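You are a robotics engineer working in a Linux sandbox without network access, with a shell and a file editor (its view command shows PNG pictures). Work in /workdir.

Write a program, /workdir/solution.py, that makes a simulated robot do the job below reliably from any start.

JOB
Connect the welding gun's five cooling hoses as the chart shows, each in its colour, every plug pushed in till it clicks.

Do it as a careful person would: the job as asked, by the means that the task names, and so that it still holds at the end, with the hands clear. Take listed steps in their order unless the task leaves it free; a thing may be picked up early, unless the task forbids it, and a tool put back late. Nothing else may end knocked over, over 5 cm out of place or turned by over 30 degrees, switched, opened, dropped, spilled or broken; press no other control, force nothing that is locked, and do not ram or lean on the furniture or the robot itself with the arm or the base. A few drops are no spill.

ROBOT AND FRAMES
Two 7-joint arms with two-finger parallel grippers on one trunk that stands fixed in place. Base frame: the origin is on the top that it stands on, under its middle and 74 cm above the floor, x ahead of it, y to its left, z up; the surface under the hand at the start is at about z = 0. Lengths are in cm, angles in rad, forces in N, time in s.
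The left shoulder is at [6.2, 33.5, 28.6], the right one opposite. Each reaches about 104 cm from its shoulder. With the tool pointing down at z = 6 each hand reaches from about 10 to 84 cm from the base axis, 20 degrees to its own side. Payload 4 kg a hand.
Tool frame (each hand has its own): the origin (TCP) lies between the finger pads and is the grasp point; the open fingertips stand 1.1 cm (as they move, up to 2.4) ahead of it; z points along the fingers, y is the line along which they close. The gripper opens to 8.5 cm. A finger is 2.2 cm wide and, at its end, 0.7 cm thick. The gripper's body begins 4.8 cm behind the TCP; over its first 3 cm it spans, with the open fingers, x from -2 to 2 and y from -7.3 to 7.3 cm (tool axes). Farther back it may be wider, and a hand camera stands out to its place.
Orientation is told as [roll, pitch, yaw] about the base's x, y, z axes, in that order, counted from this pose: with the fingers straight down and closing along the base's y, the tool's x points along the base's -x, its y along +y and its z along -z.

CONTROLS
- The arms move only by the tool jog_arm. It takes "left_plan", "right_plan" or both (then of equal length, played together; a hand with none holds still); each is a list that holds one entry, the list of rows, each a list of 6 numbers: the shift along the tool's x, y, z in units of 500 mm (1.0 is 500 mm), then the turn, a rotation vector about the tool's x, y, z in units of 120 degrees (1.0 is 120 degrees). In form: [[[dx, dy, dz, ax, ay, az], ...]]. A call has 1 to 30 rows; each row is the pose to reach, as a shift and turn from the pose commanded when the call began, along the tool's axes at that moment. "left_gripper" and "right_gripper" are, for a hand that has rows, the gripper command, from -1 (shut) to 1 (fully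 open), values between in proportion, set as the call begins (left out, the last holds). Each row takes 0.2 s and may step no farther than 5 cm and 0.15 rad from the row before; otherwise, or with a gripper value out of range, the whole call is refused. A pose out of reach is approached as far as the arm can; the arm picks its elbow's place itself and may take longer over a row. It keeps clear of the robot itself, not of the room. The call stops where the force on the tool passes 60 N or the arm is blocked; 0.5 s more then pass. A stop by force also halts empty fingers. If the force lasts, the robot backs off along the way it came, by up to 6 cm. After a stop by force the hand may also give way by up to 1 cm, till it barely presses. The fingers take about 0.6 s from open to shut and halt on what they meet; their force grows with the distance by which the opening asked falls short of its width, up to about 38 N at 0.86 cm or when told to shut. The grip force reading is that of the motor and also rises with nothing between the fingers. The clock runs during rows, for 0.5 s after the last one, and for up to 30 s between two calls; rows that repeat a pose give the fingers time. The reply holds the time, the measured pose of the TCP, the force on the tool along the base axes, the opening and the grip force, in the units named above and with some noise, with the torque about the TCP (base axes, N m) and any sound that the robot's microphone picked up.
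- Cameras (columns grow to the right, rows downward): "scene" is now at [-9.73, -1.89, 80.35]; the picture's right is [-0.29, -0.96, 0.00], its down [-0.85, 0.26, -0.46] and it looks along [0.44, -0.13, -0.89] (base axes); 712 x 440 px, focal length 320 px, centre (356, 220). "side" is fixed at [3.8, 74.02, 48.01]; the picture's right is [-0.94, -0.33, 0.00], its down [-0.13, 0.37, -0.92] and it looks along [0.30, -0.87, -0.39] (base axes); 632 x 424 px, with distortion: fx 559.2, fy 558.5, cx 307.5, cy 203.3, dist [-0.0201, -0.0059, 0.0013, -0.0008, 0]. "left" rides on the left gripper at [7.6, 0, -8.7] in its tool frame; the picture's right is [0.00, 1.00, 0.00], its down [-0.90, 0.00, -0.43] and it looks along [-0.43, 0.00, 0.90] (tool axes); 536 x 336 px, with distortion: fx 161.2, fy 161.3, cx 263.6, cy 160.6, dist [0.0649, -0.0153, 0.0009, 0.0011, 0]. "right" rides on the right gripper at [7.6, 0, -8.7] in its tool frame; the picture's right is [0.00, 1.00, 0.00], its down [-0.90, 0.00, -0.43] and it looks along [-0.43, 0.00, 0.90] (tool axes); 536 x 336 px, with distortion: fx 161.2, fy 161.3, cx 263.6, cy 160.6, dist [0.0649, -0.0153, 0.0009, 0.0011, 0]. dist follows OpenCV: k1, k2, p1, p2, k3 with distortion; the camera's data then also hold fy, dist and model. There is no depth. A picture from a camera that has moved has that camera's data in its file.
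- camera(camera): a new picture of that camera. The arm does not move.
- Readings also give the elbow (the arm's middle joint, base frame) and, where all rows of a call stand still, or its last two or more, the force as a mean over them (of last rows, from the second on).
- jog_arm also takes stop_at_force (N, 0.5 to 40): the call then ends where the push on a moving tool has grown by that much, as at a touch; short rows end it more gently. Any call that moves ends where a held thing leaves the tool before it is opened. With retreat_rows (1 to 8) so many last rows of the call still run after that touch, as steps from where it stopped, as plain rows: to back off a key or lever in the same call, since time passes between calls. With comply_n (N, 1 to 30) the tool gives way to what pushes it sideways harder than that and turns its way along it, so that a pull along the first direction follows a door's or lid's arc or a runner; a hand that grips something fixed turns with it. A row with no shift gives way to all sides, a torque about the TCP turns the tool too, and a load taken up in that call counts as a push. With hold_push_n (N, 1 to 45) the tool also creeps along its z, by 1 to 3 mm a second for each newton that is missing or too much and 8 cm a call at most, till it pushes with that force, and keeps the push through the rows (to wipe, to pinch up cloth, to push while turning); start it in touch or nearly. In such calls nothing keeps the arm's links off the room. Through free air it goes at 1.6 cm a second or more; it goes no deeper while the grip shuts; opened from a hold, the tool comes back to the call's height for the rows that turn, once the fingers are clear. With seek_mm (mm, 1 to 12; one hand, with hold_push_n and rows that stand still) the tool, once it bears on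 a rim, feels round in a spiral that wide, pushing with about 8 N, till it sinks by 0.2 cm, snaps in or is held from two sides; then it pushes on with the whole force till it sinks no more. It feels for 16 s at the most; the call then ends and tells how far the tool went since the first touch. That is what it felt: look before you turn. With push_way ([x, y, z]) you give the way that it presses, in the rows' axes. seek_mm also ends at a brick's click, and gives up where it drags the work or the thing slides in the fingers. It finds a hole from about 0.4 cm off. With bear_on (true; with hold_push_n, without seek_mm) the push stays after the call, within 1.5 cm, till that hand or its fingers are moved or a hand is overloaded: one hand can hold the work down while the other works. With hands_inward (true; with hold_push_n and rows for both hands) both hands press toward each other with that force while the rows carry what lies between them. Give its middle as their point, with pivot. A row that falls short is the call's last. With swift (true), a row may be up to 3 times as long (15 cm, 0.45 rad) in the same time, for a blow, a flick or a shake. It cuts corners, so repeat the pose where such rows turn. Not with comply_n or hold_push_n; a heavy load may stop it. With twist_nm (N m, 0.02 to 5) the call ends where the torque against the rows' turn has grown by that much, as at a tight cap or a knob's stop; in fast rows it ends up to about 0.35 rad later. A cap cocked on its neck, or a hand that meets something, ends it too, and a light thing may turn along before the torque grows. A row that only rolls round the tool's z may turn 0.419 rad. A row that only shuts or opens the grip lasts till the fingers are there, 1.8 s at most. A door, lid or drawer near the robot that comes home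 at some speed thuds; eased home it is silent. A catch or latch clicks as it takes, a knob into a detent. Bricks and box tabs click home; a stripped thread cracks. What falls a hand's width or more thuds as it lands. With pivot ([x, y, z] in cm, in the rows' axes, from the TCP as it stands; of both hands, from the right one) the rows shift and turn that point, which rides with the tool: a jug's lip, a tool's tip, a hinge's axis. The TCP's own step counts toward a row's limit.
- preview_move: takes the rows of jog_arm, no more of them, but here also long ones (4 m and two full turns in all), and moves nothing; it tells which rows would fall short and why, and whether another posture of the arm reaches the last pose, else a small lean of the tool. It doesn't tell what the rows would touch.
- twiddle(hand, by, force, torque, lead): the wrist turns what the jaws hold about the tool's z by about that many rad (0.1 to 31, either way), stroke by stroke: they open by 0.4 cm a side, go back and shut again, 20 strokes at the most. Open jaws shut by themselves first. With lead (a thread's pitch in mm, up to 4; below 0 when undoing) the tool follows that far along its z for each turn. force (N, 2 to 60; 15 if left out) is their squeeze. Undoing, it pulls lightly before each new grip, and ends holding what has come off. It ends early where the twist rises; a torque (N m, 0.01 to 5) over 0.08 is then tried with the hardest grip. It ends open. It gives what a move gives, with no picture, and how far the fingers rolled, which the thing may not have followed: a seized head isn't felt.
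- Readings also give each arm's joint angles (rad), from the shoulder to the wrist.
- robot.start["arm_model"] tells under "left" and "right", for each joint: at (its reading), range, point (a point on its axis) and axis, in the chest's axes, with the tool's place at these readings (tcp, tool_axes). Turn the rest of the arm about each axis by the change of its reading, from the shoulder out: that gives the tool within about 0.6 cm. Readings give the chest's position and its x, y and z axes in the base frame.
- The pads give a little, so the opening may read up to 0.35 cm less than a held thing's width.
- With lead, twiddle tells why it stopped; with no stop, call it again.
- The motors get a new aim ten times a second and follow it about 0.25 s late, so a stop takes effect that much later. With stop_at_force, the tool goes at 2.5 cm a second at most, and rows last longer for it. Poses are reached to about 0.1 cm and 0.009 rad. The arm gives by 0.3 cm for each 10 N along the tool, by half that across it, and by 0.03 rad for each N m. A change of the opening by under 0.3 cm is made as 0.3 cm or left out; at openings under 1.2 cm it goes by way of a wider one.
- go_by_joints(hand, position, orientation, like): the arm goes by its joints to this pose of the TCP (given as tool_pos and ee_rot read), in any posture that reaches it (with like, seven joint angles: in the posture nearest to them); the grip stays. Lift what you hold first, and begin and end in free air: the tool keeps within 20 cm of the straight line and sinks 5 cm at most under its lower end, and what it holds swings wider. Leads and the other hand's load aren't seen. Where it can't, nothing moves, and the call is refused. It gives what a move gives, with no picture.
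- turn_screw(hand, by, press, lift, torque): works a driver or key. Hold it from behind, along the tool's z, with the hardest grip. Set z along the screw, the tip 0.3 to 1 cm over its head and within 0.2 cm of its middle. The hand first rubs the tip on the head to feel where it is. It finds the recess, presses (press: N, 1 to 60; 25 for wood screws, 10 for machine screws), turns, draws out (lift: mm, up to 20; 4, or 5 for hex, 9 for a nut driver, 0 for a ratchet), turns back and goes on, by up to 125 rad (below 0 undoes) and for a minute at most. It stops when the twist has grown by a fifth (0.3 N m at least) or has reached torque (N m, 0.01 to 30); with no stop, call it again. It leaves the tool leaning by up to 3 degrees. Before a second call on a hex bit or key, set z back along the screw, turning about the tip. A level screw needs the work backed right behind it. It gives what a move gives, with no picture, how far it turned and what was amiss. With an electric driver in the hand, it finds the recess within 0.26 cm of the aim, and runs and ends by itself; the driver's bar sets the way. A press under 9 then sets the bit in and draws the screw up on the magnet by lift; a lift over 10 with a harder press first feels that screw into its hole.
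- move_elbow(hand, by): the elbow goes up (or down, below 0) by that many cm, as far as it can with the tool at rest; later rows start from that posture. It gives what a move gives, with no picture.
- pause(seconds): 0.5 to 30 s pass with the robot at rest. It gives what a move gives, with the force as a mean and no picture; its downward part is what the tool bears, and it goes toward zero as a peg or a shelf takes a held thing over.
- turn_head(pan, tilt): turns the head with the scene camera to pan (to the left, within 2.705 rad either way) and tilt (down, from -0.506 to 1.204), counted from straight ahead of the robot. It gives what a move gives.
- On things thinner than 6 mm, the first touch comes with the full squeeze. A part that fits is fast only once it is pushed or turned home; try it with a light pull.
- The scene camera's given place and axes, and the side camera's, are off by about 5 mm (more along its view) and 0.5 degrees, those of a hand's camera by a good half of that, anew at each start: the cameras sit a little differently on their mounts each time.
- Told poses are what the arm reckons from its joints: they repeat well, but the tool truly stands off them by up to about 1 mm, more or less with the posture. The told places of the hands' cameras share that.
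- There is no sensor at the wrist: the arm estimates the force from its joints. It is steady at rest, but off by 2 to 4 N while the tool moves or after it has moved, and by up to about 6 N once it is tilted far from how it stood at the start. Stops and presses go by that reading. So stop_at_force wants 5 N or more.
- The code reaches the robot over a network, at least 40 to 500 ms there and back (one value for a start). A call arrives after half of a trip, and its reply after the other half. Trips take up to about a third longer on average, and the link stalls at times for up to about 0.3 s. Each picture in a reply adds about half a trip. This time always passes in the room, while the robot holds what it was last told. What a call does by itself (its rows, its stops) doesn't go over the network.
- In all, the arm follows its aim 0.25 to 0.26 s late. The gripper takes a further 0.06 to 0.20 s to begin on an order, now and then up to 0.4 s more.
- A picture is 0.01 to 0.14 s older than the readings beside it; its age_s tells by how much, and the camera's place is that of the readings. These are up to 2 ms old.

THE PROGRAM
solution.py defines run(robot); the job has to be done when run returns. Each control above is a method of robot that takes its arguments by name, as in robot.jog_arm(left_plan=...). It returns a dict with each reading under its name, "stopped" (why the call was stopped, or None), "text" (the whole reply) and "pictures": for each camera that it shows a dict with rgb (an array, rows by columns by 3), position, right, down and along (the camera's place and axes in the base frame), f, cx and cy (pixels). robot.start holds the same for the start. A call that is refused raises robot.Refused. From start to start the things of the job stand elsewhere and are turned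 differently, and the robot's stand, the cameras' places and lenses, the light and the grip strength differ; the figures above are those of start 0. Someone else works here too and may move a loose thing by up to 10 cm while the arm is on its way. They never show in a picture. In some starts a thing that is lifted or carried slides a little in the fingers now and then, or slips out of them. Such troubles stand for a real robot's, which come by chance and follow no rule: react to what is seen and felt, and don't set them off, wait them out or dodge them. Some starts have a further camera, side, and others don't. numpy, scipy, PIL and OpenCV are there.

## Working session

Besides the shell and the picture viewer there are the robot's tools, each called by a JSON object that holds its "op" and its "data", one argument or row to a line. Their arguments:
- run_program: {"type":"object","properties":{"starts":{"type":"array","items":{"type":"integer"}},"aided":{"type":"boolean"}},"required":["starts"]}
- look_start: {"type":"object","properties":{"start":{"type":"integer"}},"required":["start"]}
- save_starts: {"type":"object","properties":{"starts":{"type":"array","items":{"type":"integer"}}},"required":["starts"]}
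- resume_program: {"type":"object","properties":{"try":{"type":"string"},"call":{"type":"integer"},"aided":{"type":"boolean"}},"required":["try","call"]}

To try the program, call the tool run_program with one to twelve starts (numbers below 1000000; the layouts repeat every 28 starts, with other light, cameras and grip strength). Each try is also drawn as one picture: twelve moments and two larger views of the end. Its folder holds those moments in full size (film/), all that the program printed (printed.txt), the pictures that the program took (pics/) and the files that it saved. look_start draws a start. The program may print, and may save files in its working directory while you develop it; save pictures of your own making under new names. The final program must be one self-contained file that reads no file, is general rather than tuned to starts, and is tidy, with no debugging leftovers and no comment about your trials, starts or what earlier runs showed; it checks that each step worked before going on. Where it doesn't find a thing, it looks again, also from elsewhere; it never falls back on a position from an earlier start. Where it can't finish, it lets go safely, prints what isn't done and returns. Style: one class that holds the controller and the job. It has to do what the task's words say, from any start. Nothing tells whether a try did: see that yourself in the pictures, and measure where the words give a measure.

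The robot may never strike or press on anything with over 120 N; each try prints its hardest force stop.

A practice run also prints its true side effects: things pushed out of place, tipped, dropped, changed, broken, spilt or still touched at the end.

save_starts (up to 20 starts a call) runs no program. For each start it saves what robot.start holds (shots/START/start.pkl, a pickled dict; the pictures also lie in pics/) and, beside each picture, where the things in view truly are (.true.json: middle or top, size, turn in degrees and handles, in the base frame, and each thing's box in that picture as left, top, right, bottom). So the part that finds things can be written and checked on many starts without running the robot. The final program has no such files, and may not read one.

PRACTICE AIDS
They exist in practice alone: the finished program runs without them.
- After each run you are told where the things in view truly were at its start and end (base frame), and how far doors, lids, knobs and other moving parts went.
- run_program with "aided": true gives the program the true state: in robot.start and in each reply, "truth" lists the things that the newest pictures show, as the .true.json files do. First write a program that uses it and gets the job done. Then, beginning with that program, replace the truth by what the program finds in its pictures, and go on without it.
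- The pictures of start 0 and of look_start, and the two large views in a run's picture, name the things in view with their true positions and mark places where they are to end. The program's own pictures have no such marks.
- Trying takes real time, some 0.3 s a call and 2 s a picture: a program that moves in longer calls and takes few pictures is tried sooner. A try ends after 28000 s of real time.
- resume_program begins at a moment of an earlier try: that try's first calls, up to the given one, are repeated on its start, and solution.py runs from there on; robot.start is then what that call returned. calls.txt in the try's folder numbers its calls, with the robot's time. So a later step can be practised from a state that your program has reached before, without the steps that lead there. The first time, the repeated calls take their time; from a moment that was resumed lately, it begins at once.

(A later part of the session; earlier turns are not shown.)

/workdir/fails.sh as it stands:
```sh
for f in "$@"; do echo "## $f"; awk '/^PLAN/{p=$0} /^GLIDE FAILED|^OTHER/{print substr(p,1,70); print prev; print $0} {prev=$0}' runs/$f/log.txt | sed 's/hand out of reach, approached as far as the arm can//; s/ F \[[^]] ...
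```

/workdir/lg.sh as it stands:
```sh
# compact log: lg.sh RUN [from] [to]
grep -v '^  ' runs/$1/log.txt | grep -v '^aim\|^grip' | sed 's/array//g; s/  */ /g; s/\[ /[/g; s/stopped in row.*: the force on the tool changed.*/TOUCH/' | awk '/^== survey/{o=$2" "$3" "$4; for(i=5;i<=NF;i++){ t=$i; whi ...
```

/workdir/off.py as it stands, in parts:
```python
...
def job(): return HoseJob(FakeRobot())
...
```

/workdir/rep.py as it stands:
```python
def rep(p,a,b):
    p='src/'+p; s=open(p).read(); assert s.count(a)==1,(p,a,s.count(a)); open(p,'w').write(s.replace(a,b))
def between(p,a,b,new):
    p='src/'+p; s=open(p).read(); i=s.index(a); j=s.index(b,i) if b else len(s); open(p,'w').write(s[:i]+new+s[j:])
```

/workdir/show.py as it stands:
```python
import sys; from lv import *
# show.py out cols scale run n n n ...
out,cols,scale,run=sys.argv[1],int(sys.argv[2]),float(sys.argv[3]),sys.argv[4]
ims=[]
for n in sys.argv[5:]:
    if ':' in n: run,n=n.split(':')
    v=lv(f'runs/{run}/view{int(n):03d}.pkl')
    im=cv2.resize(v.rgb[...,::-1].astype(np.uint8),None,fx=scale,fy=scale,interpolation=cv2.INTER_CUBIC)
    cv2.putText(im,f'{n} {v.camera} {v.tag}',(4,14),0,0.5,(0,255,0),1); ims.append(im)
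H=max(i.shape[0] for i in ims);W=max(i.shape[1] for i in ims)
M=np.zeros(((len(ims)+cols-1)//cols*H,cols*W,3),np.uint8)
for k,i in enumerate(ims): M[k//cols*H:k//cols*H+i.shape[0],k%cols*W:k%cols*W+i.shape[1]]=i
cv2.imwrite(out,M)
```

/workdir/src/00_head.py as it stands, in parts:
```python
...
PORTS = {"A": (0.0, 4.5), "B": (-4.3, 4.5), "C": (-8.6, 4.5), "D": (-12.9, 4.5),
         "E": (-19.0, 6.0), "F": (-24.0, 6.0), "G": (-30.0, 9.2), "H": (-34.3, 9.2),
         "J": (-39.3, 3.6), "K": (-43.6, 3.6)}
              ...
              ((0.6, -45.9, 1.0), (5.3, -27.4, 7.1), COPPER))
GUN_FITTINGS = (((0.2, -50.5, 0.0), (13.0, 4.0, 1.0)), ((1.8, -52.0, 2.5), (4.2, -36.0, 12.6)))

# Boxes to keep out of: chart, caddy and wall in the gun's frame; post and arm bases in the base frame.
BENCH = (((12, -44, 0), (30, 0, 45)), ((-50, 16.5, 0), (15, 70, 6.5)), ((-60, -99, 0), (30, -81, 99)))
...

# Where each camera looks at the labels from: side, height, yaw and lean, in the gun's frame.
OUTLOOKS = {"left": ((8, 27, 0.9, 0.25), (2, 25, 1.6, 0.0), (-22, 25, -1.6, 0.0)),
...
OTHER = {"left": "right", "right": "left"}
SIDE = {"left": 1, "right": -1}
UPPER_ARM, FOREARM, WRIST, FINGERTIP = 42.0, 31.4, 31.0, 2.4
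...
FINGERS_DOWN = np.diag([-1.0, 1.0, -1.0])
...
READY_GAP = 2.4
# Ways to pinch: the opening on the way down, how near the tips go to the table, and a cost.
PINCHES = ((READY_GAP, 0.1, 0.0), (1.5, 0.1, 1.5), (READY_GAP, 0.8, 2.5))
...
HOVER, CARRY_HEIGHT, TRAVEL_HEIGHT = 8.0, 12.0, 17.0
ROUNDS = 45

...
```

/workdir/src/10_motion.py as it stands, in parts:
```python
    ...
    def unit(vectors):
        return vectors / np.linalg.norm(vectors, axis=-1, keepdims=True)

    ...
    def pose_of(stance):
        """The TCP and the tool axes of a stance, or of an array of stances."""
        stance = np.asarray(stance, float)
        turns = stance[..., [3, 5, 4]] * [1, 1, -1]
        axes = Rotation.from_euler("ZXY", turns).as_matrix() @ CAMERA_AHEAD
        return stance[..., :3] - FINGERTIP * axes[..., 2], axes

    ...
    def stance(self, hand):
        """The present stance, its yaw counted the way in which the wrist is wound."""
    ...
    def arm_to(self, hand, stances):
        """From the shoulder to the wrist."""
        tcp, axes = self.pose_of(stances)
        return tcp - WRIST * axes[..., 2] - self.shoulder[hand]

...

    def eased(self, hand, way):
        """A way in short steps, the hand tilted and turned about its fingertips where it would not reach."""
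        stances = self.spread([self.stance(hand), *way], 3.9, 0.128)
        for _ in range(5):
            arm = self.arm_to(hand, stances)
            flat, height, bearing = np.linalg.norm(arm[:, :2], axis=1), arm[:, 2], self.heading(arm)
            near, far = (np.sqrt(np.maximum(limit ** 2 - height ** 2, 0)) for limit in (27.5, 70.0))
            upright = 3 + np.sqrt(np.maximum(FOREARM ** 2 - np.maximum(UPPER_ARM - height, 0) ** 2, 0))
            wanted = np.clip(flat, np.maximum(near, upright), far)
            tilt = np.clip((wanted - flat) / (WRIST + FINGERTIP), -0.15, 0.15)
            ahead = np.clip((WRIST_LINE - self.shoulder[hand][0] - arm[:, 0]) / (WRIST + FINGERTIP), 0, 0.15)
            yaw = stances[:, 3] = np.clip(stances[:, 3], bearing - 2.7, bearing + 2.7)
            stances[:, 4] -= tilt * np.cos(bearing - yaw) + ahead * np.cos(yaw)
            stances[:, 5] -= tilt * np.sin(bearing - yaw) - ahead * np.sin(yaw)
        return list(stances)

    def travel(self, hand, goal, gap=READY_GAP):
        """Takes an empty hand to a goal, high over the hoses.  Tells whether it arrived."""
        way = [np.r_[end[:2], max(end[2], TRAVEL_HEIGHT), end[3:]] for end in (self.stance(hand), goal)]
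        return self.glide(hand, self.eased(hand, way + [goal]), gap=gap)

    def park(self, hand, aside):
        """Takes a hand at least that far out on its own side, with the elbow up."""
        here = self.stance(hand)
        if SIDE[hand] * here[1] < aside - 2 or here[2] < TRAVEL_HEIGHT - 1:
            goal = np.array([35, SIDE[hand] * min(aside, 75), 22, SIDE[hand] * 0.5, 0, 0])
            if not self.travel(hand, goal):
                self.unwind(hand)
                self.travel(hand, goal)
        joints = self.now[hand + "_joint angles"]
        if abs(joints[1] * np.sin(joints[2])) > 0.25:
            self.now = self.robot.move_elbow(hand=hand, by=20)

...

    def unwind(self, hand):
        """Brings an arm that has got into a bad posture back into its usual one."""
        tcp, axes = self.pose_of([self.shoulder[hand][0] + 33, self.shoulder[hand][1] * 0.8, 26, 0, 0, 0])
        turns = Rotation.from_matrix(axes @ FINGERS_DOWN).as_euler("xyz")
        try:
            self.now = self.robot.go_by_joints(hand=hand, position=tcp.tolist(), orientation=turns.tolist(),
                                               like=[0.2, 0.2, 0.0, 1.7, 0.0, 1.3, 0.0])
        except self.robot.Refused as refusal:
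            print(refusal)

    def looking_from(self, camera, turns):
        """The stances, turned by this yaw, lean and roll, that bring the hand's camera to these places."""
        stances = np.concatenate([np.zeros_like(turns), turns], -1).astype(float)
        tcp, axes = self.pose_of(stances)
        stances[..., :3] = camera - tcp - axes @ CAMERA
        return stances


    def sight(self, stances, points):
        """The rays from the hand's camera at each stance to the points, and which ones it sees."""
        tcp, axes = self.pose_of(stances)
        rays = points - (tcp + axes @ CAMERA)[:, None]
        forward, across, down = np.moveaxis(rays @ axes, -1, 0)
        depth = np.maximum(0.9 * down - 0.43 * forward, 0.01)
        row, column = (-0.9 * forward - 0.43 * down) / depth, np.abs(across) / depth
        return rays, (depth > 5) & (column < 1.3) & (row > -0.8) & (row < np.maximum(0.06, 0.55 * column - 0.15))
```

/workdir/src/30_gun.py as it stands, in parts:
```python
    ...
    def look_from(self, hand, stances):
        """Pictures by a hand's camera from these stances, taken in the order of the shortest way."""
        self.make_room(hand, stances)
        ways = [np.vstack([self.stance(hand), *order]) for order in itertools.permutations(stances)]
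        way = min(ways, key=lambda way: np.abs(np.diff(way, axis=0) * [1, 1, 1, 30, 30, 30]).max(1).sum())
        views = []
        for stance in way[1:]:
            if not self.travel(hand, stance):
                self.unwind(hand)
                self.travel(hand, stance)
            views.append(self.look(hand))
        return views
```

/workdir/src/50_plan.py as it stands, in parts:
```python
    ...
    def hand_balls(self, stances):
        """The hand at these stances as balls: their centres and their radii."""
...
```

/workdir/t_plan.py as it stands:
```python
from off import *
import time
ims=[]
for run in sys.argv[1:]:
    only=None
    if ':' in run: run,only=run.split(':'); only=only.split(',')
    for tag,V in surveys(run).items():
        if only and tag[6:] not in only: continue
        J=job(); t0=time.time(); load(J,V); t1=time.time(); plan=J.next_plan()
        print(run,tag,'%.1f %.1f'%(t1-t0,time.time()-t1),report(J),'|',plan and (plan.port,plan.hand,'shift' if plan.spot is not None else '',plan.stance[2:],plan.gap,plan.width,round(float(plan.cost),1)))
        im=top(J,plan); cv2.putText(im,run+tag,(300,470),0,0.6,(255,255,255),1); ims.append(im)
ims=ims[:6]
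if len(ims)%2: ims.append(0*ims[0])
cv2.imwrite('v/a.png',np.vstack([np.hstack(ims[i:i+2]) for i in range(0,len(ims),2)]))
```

```bash
cd /workdir; sh lg.sh 012_start2 | sed -n 14,48p; python3 show.py v/b.png 2 1.3 012_start2 125 127 128 140; python3 t_plan.py 012_start2:7,8,9,10 | cut -c1-200
```

```text
push D True True
survey5 t=456 view72 D b0.90[-15.8,-3.5,1.1]!lone F G !MISS b[-36.7,-43.6,0.8]
PLAN connectJ right [-5.03 -44. 0.44] [-0.86 0.07 0.08] cost 3.5 2.4 1.6 
push J True True
survey6 t=532 view86 D J b0.89[-15.8,-3.5,1.1]!lone F G !MISS b[-36.7,-43.6,0.8]
PLAN connectB right [-18.67 2.13 0.46] [1.77 0.25 0. ] cost 0.5 2.4 1.6 
push B False False
push B True True
survey7 t=611 view100 B D J b0.93[-21.0,0.3,1.1]!lone F G !MISS b[-39.3,-43.0,0.9]
PLAN connectK right [-8.94 -49.69 0.39] [-1.06 0.12 0. ] cost 2.0 2.4 1.6 
push K False False
push K True True
survey8 t=692 view114 B K r0.96[-24.4,2.8,1.0]!lone r0.92[-16.2,-54.2,1.0]!lone D J b0.93[-21.0,0.3,1.1]!lone F G !MISS b[-39.3,-43.0,0.9]
PLAN connectC right [-20.94 0.37 0.52] [1.17 0.26 0. ] cost 3.1 2.4 1.6 
GLIDE FAILED right [39.91, -5.16, 4.07, 0.0, 0.15, 0.0] stopped in row 3 (right hand): the arm was blocked; the commanded pose is now the measured one
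TROUBLE the right hand did not get through
survey9 t=778 view129 B K D J b0.94[-16.6,-2.0,1.0]!lone F G !MISS b[-40.5,-42.5,0.9]
PLAN connectC right [-16.67 -2.06 0.43] [0.91 0.3 0. ] cost 0.3 2.4 1.6 
GLIDE FAILED right [39.85, -5.16, 4.06, 0.0, 0.23, 0.0] stopped in row 4 (right hand): the arm was blocked; the commanded pose is now the measured one
TROUBLE the right hand did not get through
survey10 t=856 view144 B K D J b0.91[-13.7,-4.3,0.9]!lone F G !MISS b[-41.2,-42.2,0.9]
PLAN connectC right [-13.78 -4.44 0.42] [0.7 0.29 0. ] cost 0.2 2.4 1.6 
push C True False
GLIDE FAILED right [21.24, -8.17, 20.95, -1.01, 0.06, -0.1] None
UNWIND right
time_s: 917.7
left_tool_pos: [35.1, 31.99, 24.44]
left_ee_rot: [-0.033, -0.045, -2.639]
left_wrist_force: [1.4, -0.4, -0.5]
left_torque: [0.03, 0.09, -0.11]
left_finger_gap: 2.43
left_grip_force: 0.1
left_joint angles: [-0.234, 0.091, -0.29, 1.988, 0.033, 1.124, -0.572]
left_elbow: [9.41, 34.39, 70.46]
right_tool_pos: [39.19, -26.78, 28.43]
012_start2 survey7 5.9 0.1 B r0.96 r0.94 r0.92 D J b0.93!lone F G !MISS b[-39.3 -43.    0.9] | ('K', 'right', '', array([ 0.39, -1.06,  0.12,  0.  ]), 2.4, 1.6, 2.0)
012_start2 survey8 5.5 0.1 B K r0.96!lone r0.92!lone D J b0.93!lone F G !MISS b[-39.3 -43.    0.9] | ('C', 'right', '', array([0.52, 1.17, 0.26, 0.  ]), 2.4, 1.6, 3.1)
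012_start2 survey9 6.3 0.1 B K r0.96 r0.92 D J b0.94!lone F G !MISS b[-40.5 -42.5   0.9] | ('C', 'right', '', array([0.43, 0.91, 0.3 , 0.  ]), 2.4, 1.6, 0.3)
012_start2 survey10 6.2 0.1 B K r0.97 r0.92 D J b0.91!lone F G !MISS b[-41.2 -42.2   0.9] | ('C', 'right', '', array([0.42, 0.7 , 0.29, 0.  ]), 2.4, 1.6, 0.2)
```

View /workdir/v/a.png

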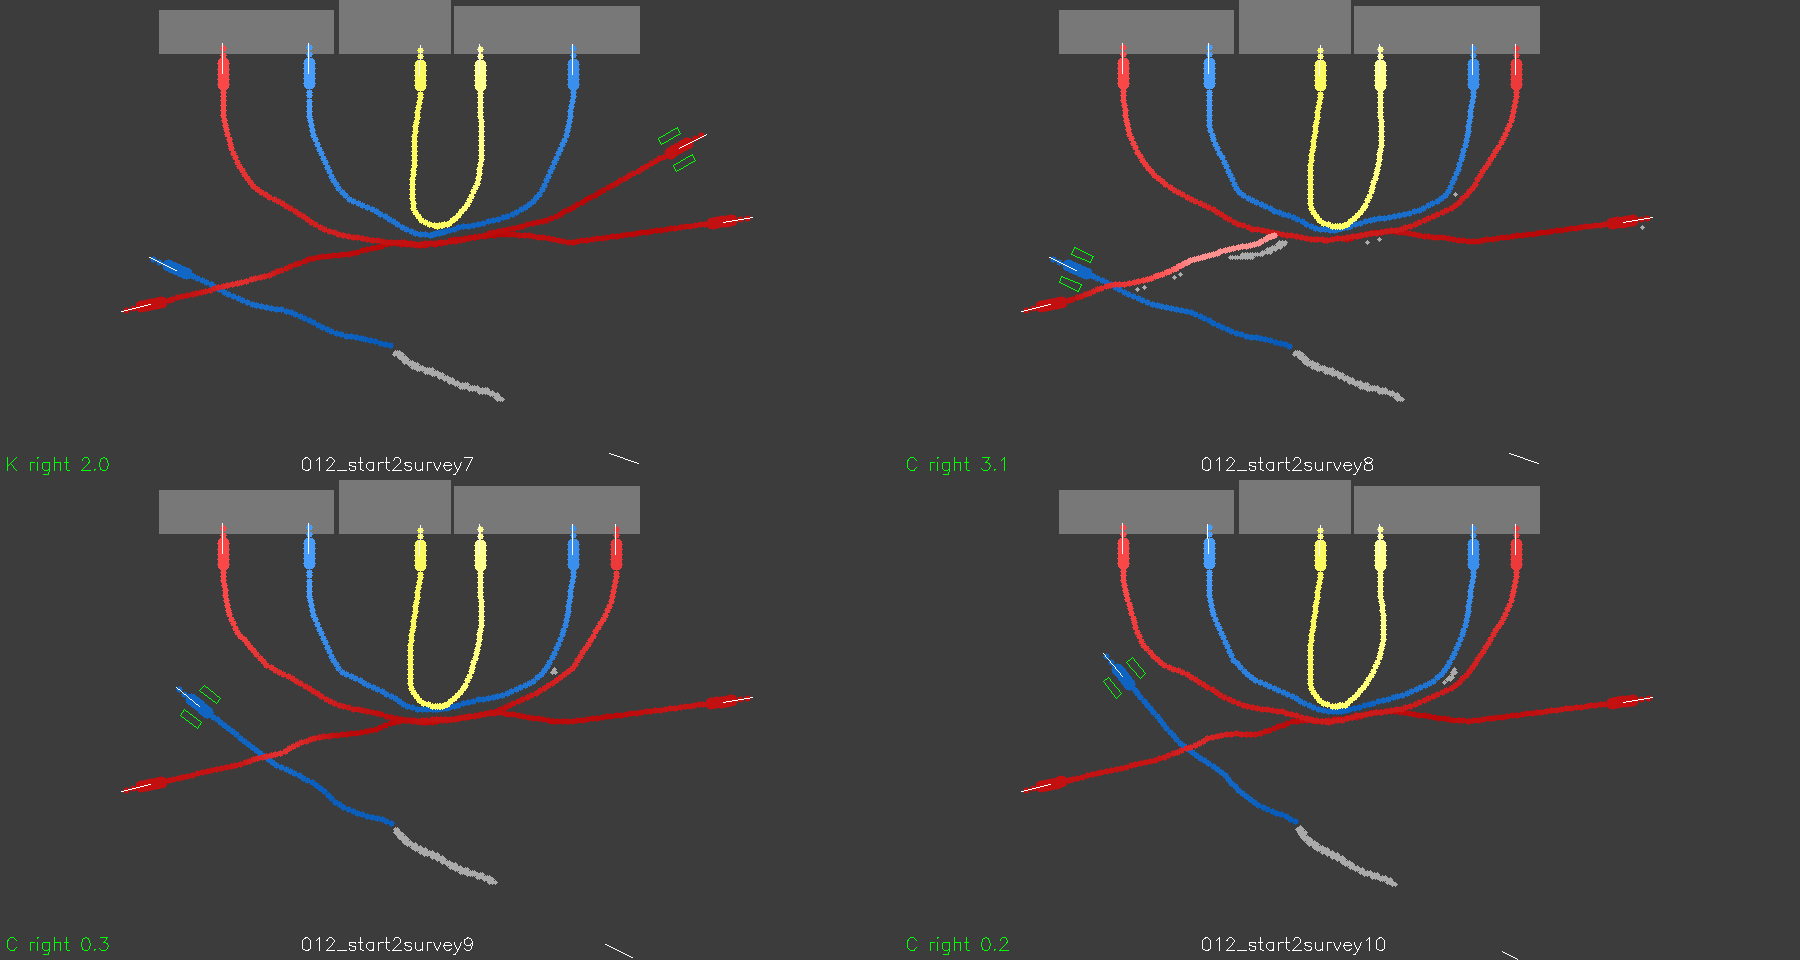

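```bash
cd /workdir; sh lg.sh 012_start2 | head -13; sh lg.sh 012_start2 | sed -n '49,200p' | grep -v '^left_\|^right_\|^chest\|^head\|^time' | head -50; python3 - <<'E'
import cv2,numpy as np,glob
F=sorted(glob.glob('runs/012_start2/film/*.png')); print(F)
ims=[cv2.imread(f) for f in (F[0],F[5],F[7],F[8])]
cv2.imwrite('v/b.png',np.vstack([np.hstack(ims[:2]),np.hstack(ims[2:])]))
E
```

```text
survey0 t=71 view7 r0.96[-24.4,2.7,0.9]!pair r0.94[-17.2,2.8,1.0]!pair r0.94[-12.9,-53.9,1.0]!pair r0.93[-7.1,-54.3,1.0]!pair
PLAN connectF right [-11.07 -6.66 0.42] [1.92 0.13 0. ] cost 0.4 2.4 1.6 
push F True True
survey1 t=156 view21 F
PLAN shiftG right [-14.48 -29.88 2.28] [0.86 -0.2 0. ] cost 12.9 2.4 0.76 ('spot', ([-15.46, -19.32, 2.1 ]), ([-0.54, -0.2 , 0. ]))
survey2 t=220 view31 b0.90[-15.8,-3.7,1.1]!lone F !MISS b[-34.3,-42.3,0.8]
PLAN connectG left [-32.59 -23.05 0.68] [-2.46 0.15 0. ] cost 5.0 2.4 1.6 
push G True False
survey3 t=308 view45 b0.90[-15.7,-3.7,1.1]!lone F G(0.80) !MISS b[-36.6,-43.6,0.8]
PLAN connectG right [-2.41 -30. 8.61] [0. 0.15 0. ] cost 0.5 2.4 1.6 
push G True True
survey4 t=382 view58 b0.90[-15.8,-3.7,1.1]!lone F G !MISS b[-36.6,-43.6,0.8]
PLAN connectD right [-4.67 0.24 0.61] [1.63 0.23 -0.16] cost 4.0 2.4 1.6 

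survey11 t=948 view158 B K D J b0.94[-36.5,-46.6,1.0]!lone F G !MISS b[-11.4,-7.0,0.8]
PLAN shiftE right [-36.36 -46.5 0.72] [-2.23 -0.6 0. ] cost 7.3 2.4 1.6 ('spot', ([-25.74, -50.42, 0.95]), ([-1.93, -0.64, 0. ]))
GLIDE FAILED right [7.2, -43.12, 0.72, -2.23, -0.6, 0.0] None
TROUBLE something is in the way of the fingers
survey12 t=1011 view169 B K D J b0.93[-36.5,-46.7,0.9]!lone F G !MISS b[-11.4,-7.0,0.8]
PLAN shiftE right [-25.59 -31.82 0.72] [0.99 -0.6 0. ] cost 13.2 2.4 0.76 ('spot', ([-24.54, -32.3 , 0.92]), ([1.38, -0.6 , 0. ]))
survey13 t=1073 view179 B K D J F G
PLAN connectA right [-24.42 2.71 0.4 ] [1.8 0.28 0. ] cost 0.8 2.4 1.6 
push A False False
push A True True
survey14 t=1162 view193 A B K D J b0.95[-30.6,-49.9,0.8]!lone F G !MISS b[-11.0,-7.2,0.8]
PLAN connectH left [-17.46 -46.71 0.55] [-1.3 0.42 0. ] cost 5.7 2.4 1.6 
push H False False
push H False False
push H False False
push H False False
push H False False
push H False False
push H False False
push H False False
push H False False
push H False False
push H False False
push H False False
push H False False
push H False False
push H False False
push H False False
push H False False
push H False False
TROUBLE the plug did not enter
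survey15 t=1353 view211 A B K D J F G
PLAN connectH right [-10.22 -47.92 0.62] [-1.22 -0.06 0. ] cost 0.7 2.4 1.6 
push H True True
survey16 t=1427 view225 A B H K D J F G
PLAN connectC right [-7.53 -7.6 0.37] [0.73 0.24 0. ] cost 1.7 2.4 1.6 
push C True False
survey17 t=1497 view239 A B H K C(0.60) D J F G
PLAN connectC right [-2.12 -8.6 3.93] [0. 0.3 0. ] cost 0.2 2.4 1.6 
push C True False
survey18 t=1573 view252 A B H K C(0.45) D J F G
PLAN shiftE right [-28.14 -29.22 0.72] [0.91 -0.6 0. ] cost 10.5 2.4 0.76 ('spot', ([-20.86, -34.16, 0.92]), ([1.2, -0.6, 0. ]))
survey19 t=1636 view262 A B H K C(0.50) D J F G
PLAN connectE left [-21.77 -44.59 0.51] [-1.54 0.39 0. ] cost 3.6 2.4 1.6 
push E True True
survey20 t=1713 view276 A B H K C(0.50) D E J F G
PLAN connectC right [-2.02 -8.6 3.93] [0. 0.3 0. ] cost 0.2 2.4 1.6 
push C True True
survey21 t=1782 view289 A B H K C D E J F G
['runs/012_start2/film/00_0s.png', 'runs/012_start2/film/01_54s.png', 'runs/012_start2/film/02_115s.png', 'runs/012_start2/film/03_171s.png', 'runs/012_start2/film/04_274s.png', 'runs/012_start2/film/05_422s.png', 'runs/012_start2/film/06_654s.png', 'runs/012_start2/film/07_854s.png', 'runs/012_start2/film/08_1065s.png', 'runs/012_start2/film/09_1246s.png', 'runs/012_start2/film/10_1532s.png', 'runs/012_start2/film/11_1790s.png']
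```

View /workdir/v/b.png

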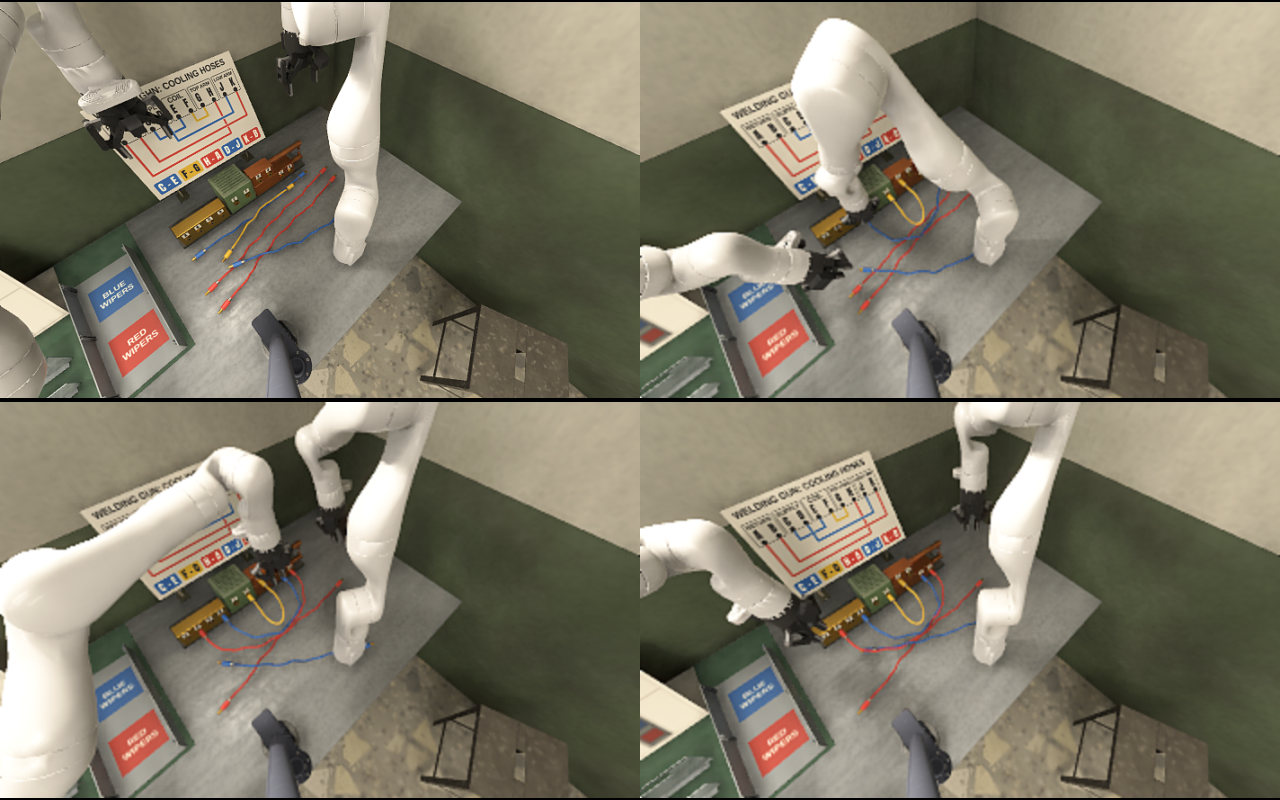

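```bash
cd /workdir; awk '/^== survey14/{f=1} f' runs/012_start2/log.txt | awk '/^PLAN/{g=1} g' | head -48 | sed 's/ q \[.*\]//' | cut -c1-170 | sed -n '8,48p'; grep -n '^grip' runs/012_start2/log.txt | tail -9 | cut -c1-150
```

```text
  1180.0 l n=2 st [25.97, -43.5, 3.02, -1.28, 0.41, -0.0] F [0.7, 0.0, -2.9] gap 1.56  stops so far: 2
  1183.2 l n=13 st [24.79, -39.41, 12.06, -0.67, 0.36, -0.11] F [0.8, -1.5, -0.4] gap 1.56  stops so far: 2
  1186.4 l n=13 st [34.11, -30.91, 11.93, -0.0, 0.44, -0.1] F [0.4, -0.7, -2.2] gap 1.56  stops so far: 2
  1188.9 r n=8 st [26.5, -41.0, 16.95, 0.01, 0.0, 0.35] F [-1.1, -0.9, -0.5] gap 2.43  stops so far: 2
  1190.1 r n=2 st [26.55, -44.15, 13.97, -0.0, -0.0, 0.36] F [0.8, -0.8, 1.1] gap 2.43  stops so far: 2
grip view 204 prior [0.23 2.03] 0.447 seen [0.08 2.32] 0.496 true [0.16 2.11] 0.402 tip y 0.04 
  1191.7 l n=3 st [38.34, -30.87, 9.09, 0.0, 0.5, 0.0] F [-0.7, 0.3, -0.6] gap 1.56  stops so far: 2
  1192.8 l n=2 st [39.91, -30.75, 8.98, 0.0, 0.5, 0.0] F [0.0, -0.4, -2.0] gap 1.56  stops so far: 2
  1194.3 l n=1 st [39.87, -30.89, 9.28, 0.0, 0.5, 0.0] F [0.7, -1.2, -1.7] gap 1.56  stops so far: 2
  1196.1 l n=6 st [40.44, -31.06, 9.2, -0.0, 0.48, 0.0] F [-10.9, 3.2, -0.1] gap 1.56  stops so far: 2
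  1198.7 l n=6 st [39.95, -30.92, 9.08, 0.0, 0.5, 0.0] F [1.2, -0.6, -0.2] gap 1.56  stops so far: 2
push H False False
  1199.4 l n=1 st [39.86, -30.85, 9.37, 0.0, 0.5, 0.0] F [0.7, -0.8, -1.1] gap 1.56  stops so far: 2
  1200.2 l n=1 st [39.88, -30.84, 9.18, 0.0, 0.5, 0.0] F [0.0, -0.3, -0.6] gap 1.56  stops so far: 2
  1202.0 l n=6 st [40.47, -31.03, 9.18, -0.0, 0.48, 0.0] F [-10.8, 1.8, 0.9] gap 1.56  stops so far: 2
  1203.8 l n=6 st [39.91, -30.93, 9.26, 0.0, 0.5, 0.0] F [0.9, 1.6, -1.6] gap 1.56  stops so far: 2
push H False False
  1204.6 l n=1 st [39.9, -30.83, 8.89, 0.0, 0.5, 0.0] F [1.3, 0.5, 0.1] gap 1.56  stops so far: 2
  1205.6 l n=1 st [39.91, -30.8, 8.86, 0.0, 0.5, 0.0] F [1.1, 0.5, 0.1] gap 1.56  stops so far: 2
  1207.4 l n=6 st [40.91, -30.82, 8.68, 0.0, 0.49, 0.0] F [-6.5, 2.3, -1.3] gap 1.56  stops so far: 2
  1208.8 l n=4 st [41.0, -30.83, 8.68, 0.01, 0.49, 0.0] F [-16.5, 7.3, 1.5] gap 1.56  stops so far: 2
  1211.3 l n=9 st [39.96, -30.76, 8.87, 0.01, 0.5, -0.0] F [0.5, -0.4, -3.1] gap 1.56  stops so far: 2
push H False False
  1212.1 l n=1 st [39.85, -31.04, 9.01, 0.01, 0.49, 0.0] F [1.1, 0.5, -1.4] gap 1.56  stops so far: 2
  1212.9 l n=1 st [39.87, -31.05, 9.12, -0.0, 0.49, 0.0] F [0.9, 0.0, -0.9] gap 1.56  stops so far: 2
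  1214.7 l n=6 st [40.44, -31.25, 9.08, -0.01, 0.49, -0.0] F [-11.4, 4.3, 0.8] gap 1.56  stops so far: 2
  1216.5 l n=6 st [39.95, -31.1, 9.1, -0.0, 0.5, -0.0] F [0.8, 1.0, 0.8] gap 1.56  stops so far: 2
push H False False
  1217.3 l n=1 st [39.87, -30.65, 9.12, 0.01, 0.49, 0.0] F [0.4, 0.3, 0.0] gap 1.56  stops so far: 2
  1218.3 l n=1 st [39.88, -30.67, 9.1, -0.0, 0.5, -0.0] F [-0.4, 1.1, -1.0] gap 1.56  stops so far: 2
  1220.1 l n=6 st [40.51, -30.82, 8.94, -0.0, 0.49, 0.0] F [-13.3, 3.2, 0.6] gap 1.56  stops so far: 2
  1221.9 l n=6 st [39.95, -30.68, 9.06, -0.0, 0.5, -0.0] F [0.0, -0.5, 0.8] gap 1.56  stops so far: 2
push H False False
  1223.1 l n=3 st [38.21, -30.93, 9.06, -0.0, 0.5, -0.0] F [-0.2, 1.2, 0.3] gap 1.56  stops so far: 2
  1224.5 l n=4 st [34.04, -30.88, 11.99, 0.0, 0.45, -0.1] F [0.7, 0.0, -1.6] gap 1.56  stops so far: 2
  1225.7 r n=2 st [26.47, -44.03, 19.65, -0.0, 0.0, 0.35] F [2.5, -1.9, -1.2] gap 2.43  stops so far: 2
  1226.9 r n=2 st [26.5, -44.18, 13.68, 0.01, 0.0, 0.35] F [1.5, -0.3, 0.8] gap 2.43  stops so far: 2
grip view 207 prior [0.08 2.32] 0.496 seen [0.2  2.07] 0.312 true [0.13 2.16] 0.403 tip y -0.14 
  1228.6 l n=3 st [38.27, -30.86, 8.78, 0.01, 0.31, -0.1] F [1.5, 1.0, -0.6] gap 1.56  stops so far: 2
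  1229.6 l n=2 st [39.87, -30.89, 8.78, -0.0, 0.31, -0.1] F [-0.2, 0.9, -0.8] gap 1.56  stops so far: 2
  1230.4 l n=1 st [39.82, -30.89, 8.91, 0.0, 0.31, -0.1] F [0.3, 1.1, -1.5] gap 1.56  stops so far: 2
397:grip view 155 prior [0.31 1.93] 0.303 seen [0.24 1.91] 0.290 true [0.18 2.05] 0.290 tip y -0.15 
496:grip view 190 prior [0.23 1.94] 0.300 seen [0.22 1.97] 0.269 true [0.21 2.1 ] 0.302 tip y 0.06 
538:grip view 204 prior [0.23 2.03] 0.447 seen [0.08 2.32] 0.496 true [0.16 2.11] 0.402 tip y 0.04 
570:grip view 207 prior [0.08 2.32] 0.496 seen [0.2  2.07] 0.312 true [0.13 2.16] 0.403 tip y -0.14 
671:grip view 222 prior [0.36 1.83] 0.148 seen [0.42 1.91] 0.096 true [0.4  1.97] 0.104 tip y 0.01 
707:grip view 236 prior [0.22 1.94] 0.303 seen [0.33 1.92] 0.282 true [0.29 1.95] 0.215 tip y 0.03 
746:grip view 249 prior [0.23 1.92] 0.300 seen [0.32 1.9 ] 0.303 true [0.29 2.01] 0.256 tip y 0.07 
809:grip view 273 prior [0.33 2.03] 0.298 seen [0.31 2.  ] 0.303 true [0.26 2.03] 0.344 tip y 0.00 
846:grip view 286 prior [0.35 1.84] 0.300 seen [0.3  1.93] 0.279 true [0.27 1.91] 0.306 tip y 0.00 
```

```bash
cd /workdir; for s in 1 2 4 5 6 7 8 9 10 11 12 13; do grep -B6 '^push . True False' runs/012_start$s/log.txt | sed 's/ q \[[^]]*\]//; s/stops so far: .//' | cut -c1-150 | sed "s/^/$s /" | grep -v -- '--'; done | head -90
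```

```text
2   265.2 l n=2 st [41.28, -26.53, 8.59, -0.0, 0.46, 0.0] F [-24.3, 3.8, 1.4] gap 1.56 
2   266.2 l n=2 st [41.31, -26.51, 8.58, -0.0, 0.46, 0.0] F [-27.4, 2.0, 1.0] gap 1.56 
2   267.1 l n=2 st [41.33, -26.51, 8.6, -0.0, 0.46, 0.01] F [-31.4, 2.6, 0.7] gap 1.56 
2   268.1 l n=2 st [41.39, -26.54, 8.6, 0.01, 0.46, 0.0] F [-33.2, 3.0, 2.4] gap 1.56 
2   269.7 l n=4 st [41.4, -26.51, 8.6, -0.01, 0.46, 0.0] F [-20.2, -3.8, -2.5] gap 1.56 
2   270.9 l n=3 st [41.41, -26.5, 8.61, -0.02, 0.45, -0.0] F [-13.3, -3.4, -0.9] gap 1.56 
2 push G True False
2   889.8 r n=5 st [37.59, -5.88, 3.77, -0.0, 0.27, -0.02] F [-19.2, -19.1, -0.8] gap 1.63  
2   891.2 r n=4 st [38.95, -5.77, 3.67, -0.01, 0.27, -0.02] F [-31.3, -29.6, -3.1] gap 1.63  
2   892.2 r n=2 st [39.51, -5.96, 3.84, 0.02, 0.28, -0.02] F [-35.2, -32.0, -3.7] gap 1.6  
2   893.2 r n=6 st [42.48, -3.44, 4.88, 0.01, 0.34, 0.04] F [0.5, -0.8, 0.0] gap 0.0   stopped in row 3 (right hand): the held thing left the tool; the 
2   895.0 r n=6 st [43.06, -2.66, 4.84, 0.01, 0.32, 0.03] F [-11.7, -7.3, 2.0] gap 0.0  
2   896.6 r n=5 st [43.05, -2.39, 4.78, 0.0, 0.3, 0.02] F [-28.0, -17.7, 4.8] gap 0.0  
2 push C True False
2   1455.8 r n=2 st [41.31, -5.1, 3.95, 0.0, 0.27, -0.0] F [-21.5, -1.1, 1.3] gap 1.56  
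2   1456.8 r n=2 st [41.33, -5.09, 3.94, 0.01, 0.28, -0.0] F [-29.3, -1.1, 4.6] gap 1.56  
2   1457.8 r n=2 st [41.35, -5.09, 3.95, 0.0, 0.27, -0.01] F [-33.5, -1.3, 2.2] gap 1.56  
2   1458.8 r n=2 st [41.35, -5.12, 3.97, 0.01, 0.27, 0.0] F [-37.3, 0.9, 1.8] gap 1.56  
2   1460.4 r n=5 st [41.38, -5.1, 3.97, 0.0, 0.27, -0.0] F [-18.0, -2.2, -2.8] gap 1.56  
2   1461.4 r n=2 st [41.38, -5.1, 3.99, 0.0, 0.27, -0.0] F [-10.1, -2.9, -1.0] gap 1.56  
2 push C True False
2   1531.8 r n=4 st [41.37, -5.09, 4.0, 0.0, 0.29, 0.0] F [-17.3, -0.9, 4.1] gap 1.56  
2   1532.8 r n=2 st [41.45, -5.12, 4.0, 0.01, 0.29, 0.01] F [-22.1, -0.3, 1.6] gap 1.56  
2   1533.8 r n=2 st [41.46, -5.12, 4.0, 0.01, 0.29, 0.0] F [-29.4, -0.5, 2.1] gap 1.56  
2   1534.8 r n=2 st [41.51, -5.1, 3.98, 0.01, 0.29, 0.0] F [-34.1, -0.3, 4.0] gap 1.56  
2   1536.2 r n=4 st [41.52, -5.09, 3.98, 0.0, 0.29, 0.01] F [-12.8, 0.0, -2.8] gap 1.56  
2   1537.2 r n=2 st [41.52, -5.09, 3.99, 0.0, 0.29, 0.0] F [-4.0, 1.3, -3.4] gap 1.56  
2 push C True False
8   523.5 r n=2 st [46.09, -19.37, 3.98, -0.01, 0.28, -0.01] F [-21.9, -0.8, 5.6] gap 1.6 
8   524.4 r n=2 st [46.1, -19.37, 3.98, 0.0, 0.28, 0.0] F [-27.0, 0.1, 3.3] gap 1.6 
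8   525.4 r n=2 st [46.18, -19.35, 3.99, 0.0, 0.28, 0.0] F [-31.4, -0.6, 3.3] gap 1.6 
8   526.4 r n=2 st [46.32, -19.35, 3.98, 0.0, 0.28, -0.0] F [-32.9, 1.3, 2.0] gap 1.6 
8   527.7 r n=4 st [46.34, -19.33, 3.98, -0.0, 0.28, -0.01] F [-13.3, -3.4, -6.9] gap 1.6 
8   528.7 r n=2 st [46.34, -19.32, 4.02, -0.01, 0.27, -0.0] F [-6.4, -4.2, -2.0] gap 1.6 
8 push D True False
9   859.7 r n=2 st [46.11, 13.55, 3.88, 0.01, 0.24, 0.0] F [-21.4, -2.1, 1.2] gap 1.57 
9   860.6 r n=2 st [46.12, 13.56, 3.86, 0.01, 0.25, 0.0] F [-26.4, -2.4, 1.1] gap 1.57 
9   861.6 r n=2 st [46.14, 13.56, 3.87, 0.01, 0.24, 0.0] F [-30.8, -1.9, 0.9] gap 1.57 
9   862.5 r n=2 st [46.16, 13.57, 3.86, 0.01, 0.24, 0.01] F [-35.2, -1.3, 1.0] gap 1.57 
9   864.1 r n=5 st [46.18, 13.56, 3.88, 0.01, 0.24, 0.01] F [-16.6, 5.4, -5.6] gap 1.57 
9   865.3 r n=3 st [46.2, 13.54, 3.88, 0.01, 0.23, 0.0] F [-9.1, 4.8, -5.3] gap 1.57 
9 push A True False
10   187.5 r n=6 st [35.79, -4.36, 3.91, 0.0, 0.34, 0.0] F [-12.1, 0.3, 5.3] gap 1.55 
10   188.9 r n=4 st [36.1, -4.36, 3.94, -0.0, 0.33, -0.0] F [-21.4, 1.7, 1.9] gap 1.55 
10   189.8 r n=2 st [36.14, -4.36, 3.92, 0.0, 0.34, -0.01] F [-26.8, 0.6, 1.7] gap 1.55 
10   190.9 r n=2 st [36.18, -4.37, 3.92, -0.0, 0.34, -0.01] F [-32.1, -1.5, 1.2] gap 1.55 
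10   192.2 r n=4 st [36.18, -4.35, 3.94, -0.0, 0.34, -0.0] F [-15.8, -0.3, -1.2] gap 1.55 
10   193.2 r n=2 st [36.18, -4.33, 3.94, -0.0, 0.33, 0.0] F [-2.9, 0.5, -2.4] gap 1.55 
10 push D True False
13   471.8 r n=4 st [46.17, 0.58, 4.02, 0.01, 0.3, -0.01] F [-16.7, -1.7, 3.5] gap 1.56 
13   473.2 r n=2 st [46.2, 0.6, 4.0, 0.01, 0.31, 0.0] F [-22.5, -0.7, 3.6] gap 1.56 
13   474.6 r n=2 st [46.23, 0.61, 4.0, 0.01, 0.31, 0.0] F [-29.4, -2.3, 5.7] gap 1.56 
13   475.9 r n=2 st [46.25, 0.6, 4.02, 0.01, 0.31, 0.0] F [-33.9, -0.1, 3.2] gap 1.56 
13   477.6 r n=4 st [46.28, 0.59, 4.02, 0.01, 0.31, 0.0] F [-13.6, 2.7, -3.4] gap 1.56 
13   479.0 r n=2 st [46.27, 0.61, 4.04, 0.01, 0.3, -0.0] F [-7.7, 1.5, -1.3] gap 1.56 
13 push D True False
```

```bash
cd /workdir; cat > gs.py <<'E'
import re,sys,glob,numpy as np
np.set_printoptions(precision=3,suppress=True,linewidth=200)
R=[]
for f in sorted(sum([glob.glob(f'runs/{a}*/log.txt') for a in sys.argv[1:]],[])):
    L=open(f).read().split('\n'); 
    for i,l in enumerate(L):
        if l.startswith('PLAN'): hand=l.split()[2]; first=True
        if l.startswith('grip view') and first:
            first=False
            v=[float(x) for x in re.findall(r'-?\d+\.\d*',l)]
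            nxt=next((k for k in L[i+1:] if k.startswith(('push','TROUBLE'))),'')
            res=2 if 'True True' in nxt else 1 if 'True False' in nxt else 0
            R.append(v[:10]+[hand=='left',res,'SAME' in l])
R=np.array(R,float); P,S,T=R[:,0:3],R[:,3:6],R[:,6:9]
def tip(g,use):  # height of the true tip over the believed one, when the hand leans by use's lean
    t=np.stack([g[:,0]+3*np.cos(g[:,2]),g[:,1]+3*np.sin(g[:,2])],1); return t[:,0]*np.sin(use[:,2])-t[:,1]*np.cos(use[:,2])
ok=np.abs(T-P).max(1)<0.6
print(len(R),'first push: click',(R[:,11]==2).sum(),'jam',(R[:,11]==1).sum(),'miss',(R[:,11]==0).sum(),'same',R[:,12].sum(),'big slips',(~ok).sum())
for n,G in (('prior',P),('seen',S),('avg',(P+S)/2),('.3',0.3*P+0.7*S)):
    e=tip(T,G)-tip(G,G)
    print(n,'mean',(T-G)[ok].mean(0),'sd',(T-G)[ok].std(0),'tip',e[ok].mean().round(3),e[ok].std().round(3),[ (e[ok&(R[:,10]==h)].mean().round(2)) for h in (0,1)])
e=tip(T,S)-tip(S,S)
for r in (0,1): print('res',r,'tip',e[R[:,11]==r].round(2),'lean',(T-S)[R[:,11]==r,2].round(2),'y',R[R[:,11]==r,9])
print('click tip',np.sort(e[R[:,11]==2]).round(2)[[0,1,2,5,10,-10,-5,-3,-2,-1]],'lean',np.sort((T-S)[R[:,11]==2,2]).round(2)[[0,1,2,5,10,-10,-5,-3,-2,-1]])
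print(np.hstack([P,S,T])[~ok])
E
python3 gs.py 012; ls cache
```

```text
120 first push: click 96 jam 7 miss 17 same 1.0 big slips 2
prior mean [ 0.004  0.099 -0.031] sd [0.083 0.106 0.061] tip -0.002 0.214 [np.float64(-0.01), np.float64(0.01)]
seen mean [-0.031  0.013  0.002] sd [0.115 0.097 0.05 ] tip -0.029 0.136 [np.float64(-0.04), np.float64(-0.02)]
avg mean [-0.014  0.056 -0.015] sd [0.082 0.083 0.043] tip -0.015 0.144 [np.float64(-0.02), np.float64(-0.0)]
.3 mean [-0.021  0.039 -0.008] sd [0.092 0.084 0.043] tip -0.021 0.132 [np.float64(-0.03), np.float64(-0.01)]
res 0 tip [ 0.07 -0.18 -0.07 -0.04 -0.09 -0.14 -0.1  -0.08 -0.19 -0.09 -0.03 -0.23  0.5   0.7  -0.16  0.03 -0.19] lean [-0.09  0.07 -0.01 -0.    0.02  0.    0.09  0.    0.04 -0.04 -0.06  0.03 -0.09 -0.39  0.01 -0.01  0.02] y [-0.03  0.02  0.05  0.01 -0.03 -0.04 -0.09  0.06  0.05 -0.04  0.01  0.06  0.04 -0.02 -0.02 -0.11  0.04]
res 1 tip [ 0.05  0.1  -0.15  0.16  0.03  0.12  0.01] lean [-0.02 -0.06  0.   -0.07 -0.05 -0.03 -0.03] y [ 0.04  0.11 -0.15  0.03  0.07  0.18  0.01]
click tip [-0.25 -0.23 -0.23 -0.18 -0.17  0.11  0.15  0.37  2.16  2.16] lean [-2.22 -1.04 -0.15 -0.04 -0.02  0.04  0.05  0.05  0.06  0.11]
[[ 0.24   2.72   0.603  0.25   2.65   0.611  0.6    3.17  -1.611]
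 [ 0.24   1.96   0.156  0.24   2.05   0.089  0.42   2.5   -0.954]]
012_start10.pkl
012_start12.pkl
012_start6.pkl
012_start9.pkl
```

```bash
cd /workdir; cp -r src src_v3; cat > e1.py <<'E'
from rep import *
# ---- constants
rep('00_head.py','''GUN_FITTINGS = (((0.2, -50.5, 0.0), (13.0, 4.0, 1.0)), ((1.8, -52.0, 2.5), (4.2, -36.0, 12.6)))''',
'''GUN_FITTINGS = (((0.2, -50.5, 0.0), (13.0, 4.0, 1.0)), ((1.8, -52.0, 2.5), (4.2, -36.0, 12.6)))
GUN_SOCKETS = tuple(((0.1, side - 0.6, height - 0.6), (0.6, side + 0.6, height + 0.6)) for side, height in PORTS.values())''')
between('00_head.py','# Boxes to keep out of','# Where each camera','''# Boxes to keep out of: chart, caddy and wall in the gun's frame; post, arm bases and upper arms in the base frame.
WALL = -81.0
BENCH = (((12, -44, 0), (30, 0, 45)), ((-50, 16.5, 0), (15, 70, 6.5)), ((-60, -99, 0), (30, WALL, 99)))
STAND = (((-8, -5.5, 0), (9, 5.5, 14)), ((-8, -4, 0), (5, 4, 80)),
         ((0, 27.5, 0), (12, 39.5, 25)), ((0, -39.5, 0), (12, -27.5, 25)),
         ((0, 25, 25), (15, 42, 70)), ((0, -42, 25), (15, -25, 70)))
WRIST_LINE = 18.0

''')
between('00_head.py','# Ways to pinch','LEANS =','''USUAL_POSTURE = (0.2, 0.2, 0.0, 1.7, 0.0, 1.3, 0.0)
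# Ways to pinch a hose and a sleeve: the opening on the way down, how near the tips go to the table, and a cost.
HOSE_PINCHES = ((READY_GAP, 0.1, 0.0), (1.5, 0.1, 1.5), (READY_GAP, 0.8, 2.5))
SLEEVE_PINCHES = ((READY_GAP, 0.05, 0.0), (2.05, 0.05, 1.0), (2.2, 0.8, 1.0))
''')
rep('00_head.py','ROUNDS = 45','ROUNDS = 60')
# ---- motion
rep('10_motion.py','''            ahead = np.clip((WRIST_LINE - self.shoulder[hand][0] - arm[:, 0]) / (WRIST + FINGERTIP), 0, 0.15)
''','''            x, y, _ = (arm + self.shoulder[hand]).T
            line = WRIST_LINE + np.interp(-SIDE[hand] * y, (15, 25), (0, 3))
            ahead = np.clip((line - x) / (WRIST + FINGERTIP), 0, 0.15)
''')
between('10_motion.py','    def park(','    def looking_from','''    def unwind(self, hand):
        """Brings an arm that has got into a bad posture back into its usual one."""
        home = np.array([self.shoulder[hand][0] + 32, self.shoulder[hand][1], 24, 0, 0, 0])
        self.travel(hand, home)
        tcp, axes = self.pose_of(home)
        turns = Rotation.from_matrix(axes @ FINGERS_DOWN).as_euler("xyz")
        try:
            self.now = self.robot.go_by_joints(hand=hand, position=tcp.tolist(), orientation=turns.tolist(),
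                                               like=list(USUAL_POSTURE))
        except self.robot.Refused as refusal:
            print(refusal)

    def reach(self, hand, goal, gap=READY_GAP):
        """Travels to a goal, a second time if the arm falls short or ends up twisted."""
        if self.travel(hand, goal, gap):
            joints = self.now[hand + "_joint angles"]
            if abs(joints[2]) < 1.6 and abs(joints[4]) < 2.2 and joints[5] > -0.5:
                return True
        self.unwind(hand)
        return self.travel(hand, goal, gap)

    def park(self, hand, aside):
        """Takes a hand at least that far out on its own side, with the elbow up."""
        here = self.stance(hand)
        if SIDE[hand] * here[1] < aside - 2 or here[2] < TRAVEL_HEIGHT - 1:
            ahead = np.interp(aside, (50, 75), (35, 22))
            self.reach(hand, np.array([ahead, SIDE[hand] * aside, 22, SIDE[hand] * 0.5, 0, 0]))
        joints = self.now[hand + "_joint angles"]
        if abs(joints[1] * np.sin(joints[2])) > 0.25:
            self.now = self.robot.move_elbow(hand=hand, by=20)

    def make_room(self, hand, stances):
        """Takes the other hand out of the way of this one, as it stands and at these stances."""
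        centres, radii = self.hand_balls([self.stance(hand), *stances])
        farthest = min(-WALL - 3 - self.gun[1], 75) if hand == "left" else 75
        self.park(OTHER[hand], np.clip((radii - SIDE[hand] * centres[..., 1]).max() + 18, 32, farthest))

''')
rep('10_motion.py','''        return stances


    def sight''','''        return stances

    def sight''')
rep('10_motion.py','''    def eased(self, hand, way):''','''    def wrist_bend(self, hand, stances):
        """How far the hand is bent in from the line of the forearm; the wrist flips where this passes zero."""
        arm = self.arm_to(hand, stances)
        distance, outward = np.linalg.norm(arm, axis=-1), self.unit(arm * [1, 1, 0])
        cos = (distance ** 2 + FOREARM ** 2 - UPPER_ARM ** 2) / (2 * distance * FOREARM)
        along = self.pose_of(stances)[1][..., 2]
        forearm = np.arcsin(arm[..., 2] / distance) - np.arccos(np.clip(cos, -1, 1))
        return forearm + np.pi / 2 - np.arctan2((along * outward).sum(-1), -along[..., 2])

    def eased(self, hand, way):''')
rep('30_gun.py','''            if not self.travel(hand, stance):
                self.unwind(hand)
                self.travel(hand, stance)
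''','''            self.reach(hand, stance)
''')
E
python3 e1.py; cat > t_wb.py <<'E'
from off import *
import re
J=job(); D=[]
for s in (2,5,6,7,8,9):
    for l in open(f'runs/012_start{s}/log.txt'):
        m=re.match(r'  [\d.]+ ([lr]) n=\d+ st (\[.*?\]) F .* q (\[.*?\])',l)
        if m:
            st=np.array(eval(m[2])); q=eval(m[3]); h='left' if m[1]=='l' else 'right'
            D.append((J.wrist_bend(h,st[None])[0],q[5],q[4],q[2]))
D=np.array(D); ok=abs(D[:,3])<0.5; print(np.percentile(D[ok,0]-D[ok,1],[1,10,50,90,99])); print(np.percentile(D[:,0],[0,1,5,25,50])); print(D[np.argsort(D[:,0])[:12]]); print('q3',np.percentile(abs(D[:,3]),[90,99,99.9]),'q5',np.percentile(abs(D[:,2]),[90,99,99.9]))
E
python3 t_wb.py
```

```text
[-0.26 -0.08 -0.01  0.04  0.05]
[-0.17  0.04  0.16  0.47  0.93]
[[-0.17 -0.3  -0.9  -0.5 ]
 [-0.17 -0.3  -0.9  -0.5 ]
 [-0.11 -0.2  -0.9  -0.5 ]
 [-0.07 -0.1   0.5   0.2 ]
 [-0.07 -0.1   0.5   0.2 ]
 [-0.07 -0.1   0.1  -0.1 ]
 [-0.07 -0.1   0.1  -0.1 ]
 [-0.06  0.2   1.9  -0.2 ]
 [-0.06  0.2   1.9  -0.2 ]
 [-0.06 -0.1  -1.   -0.4 ]
 [-0.06 -0.    0.2   0.1 ]
 [-0.04 -0.1   0.5   0.2 ]]
q3 [0.9 1.4 1.8] q5 [0.7 1.3 1.9]
```

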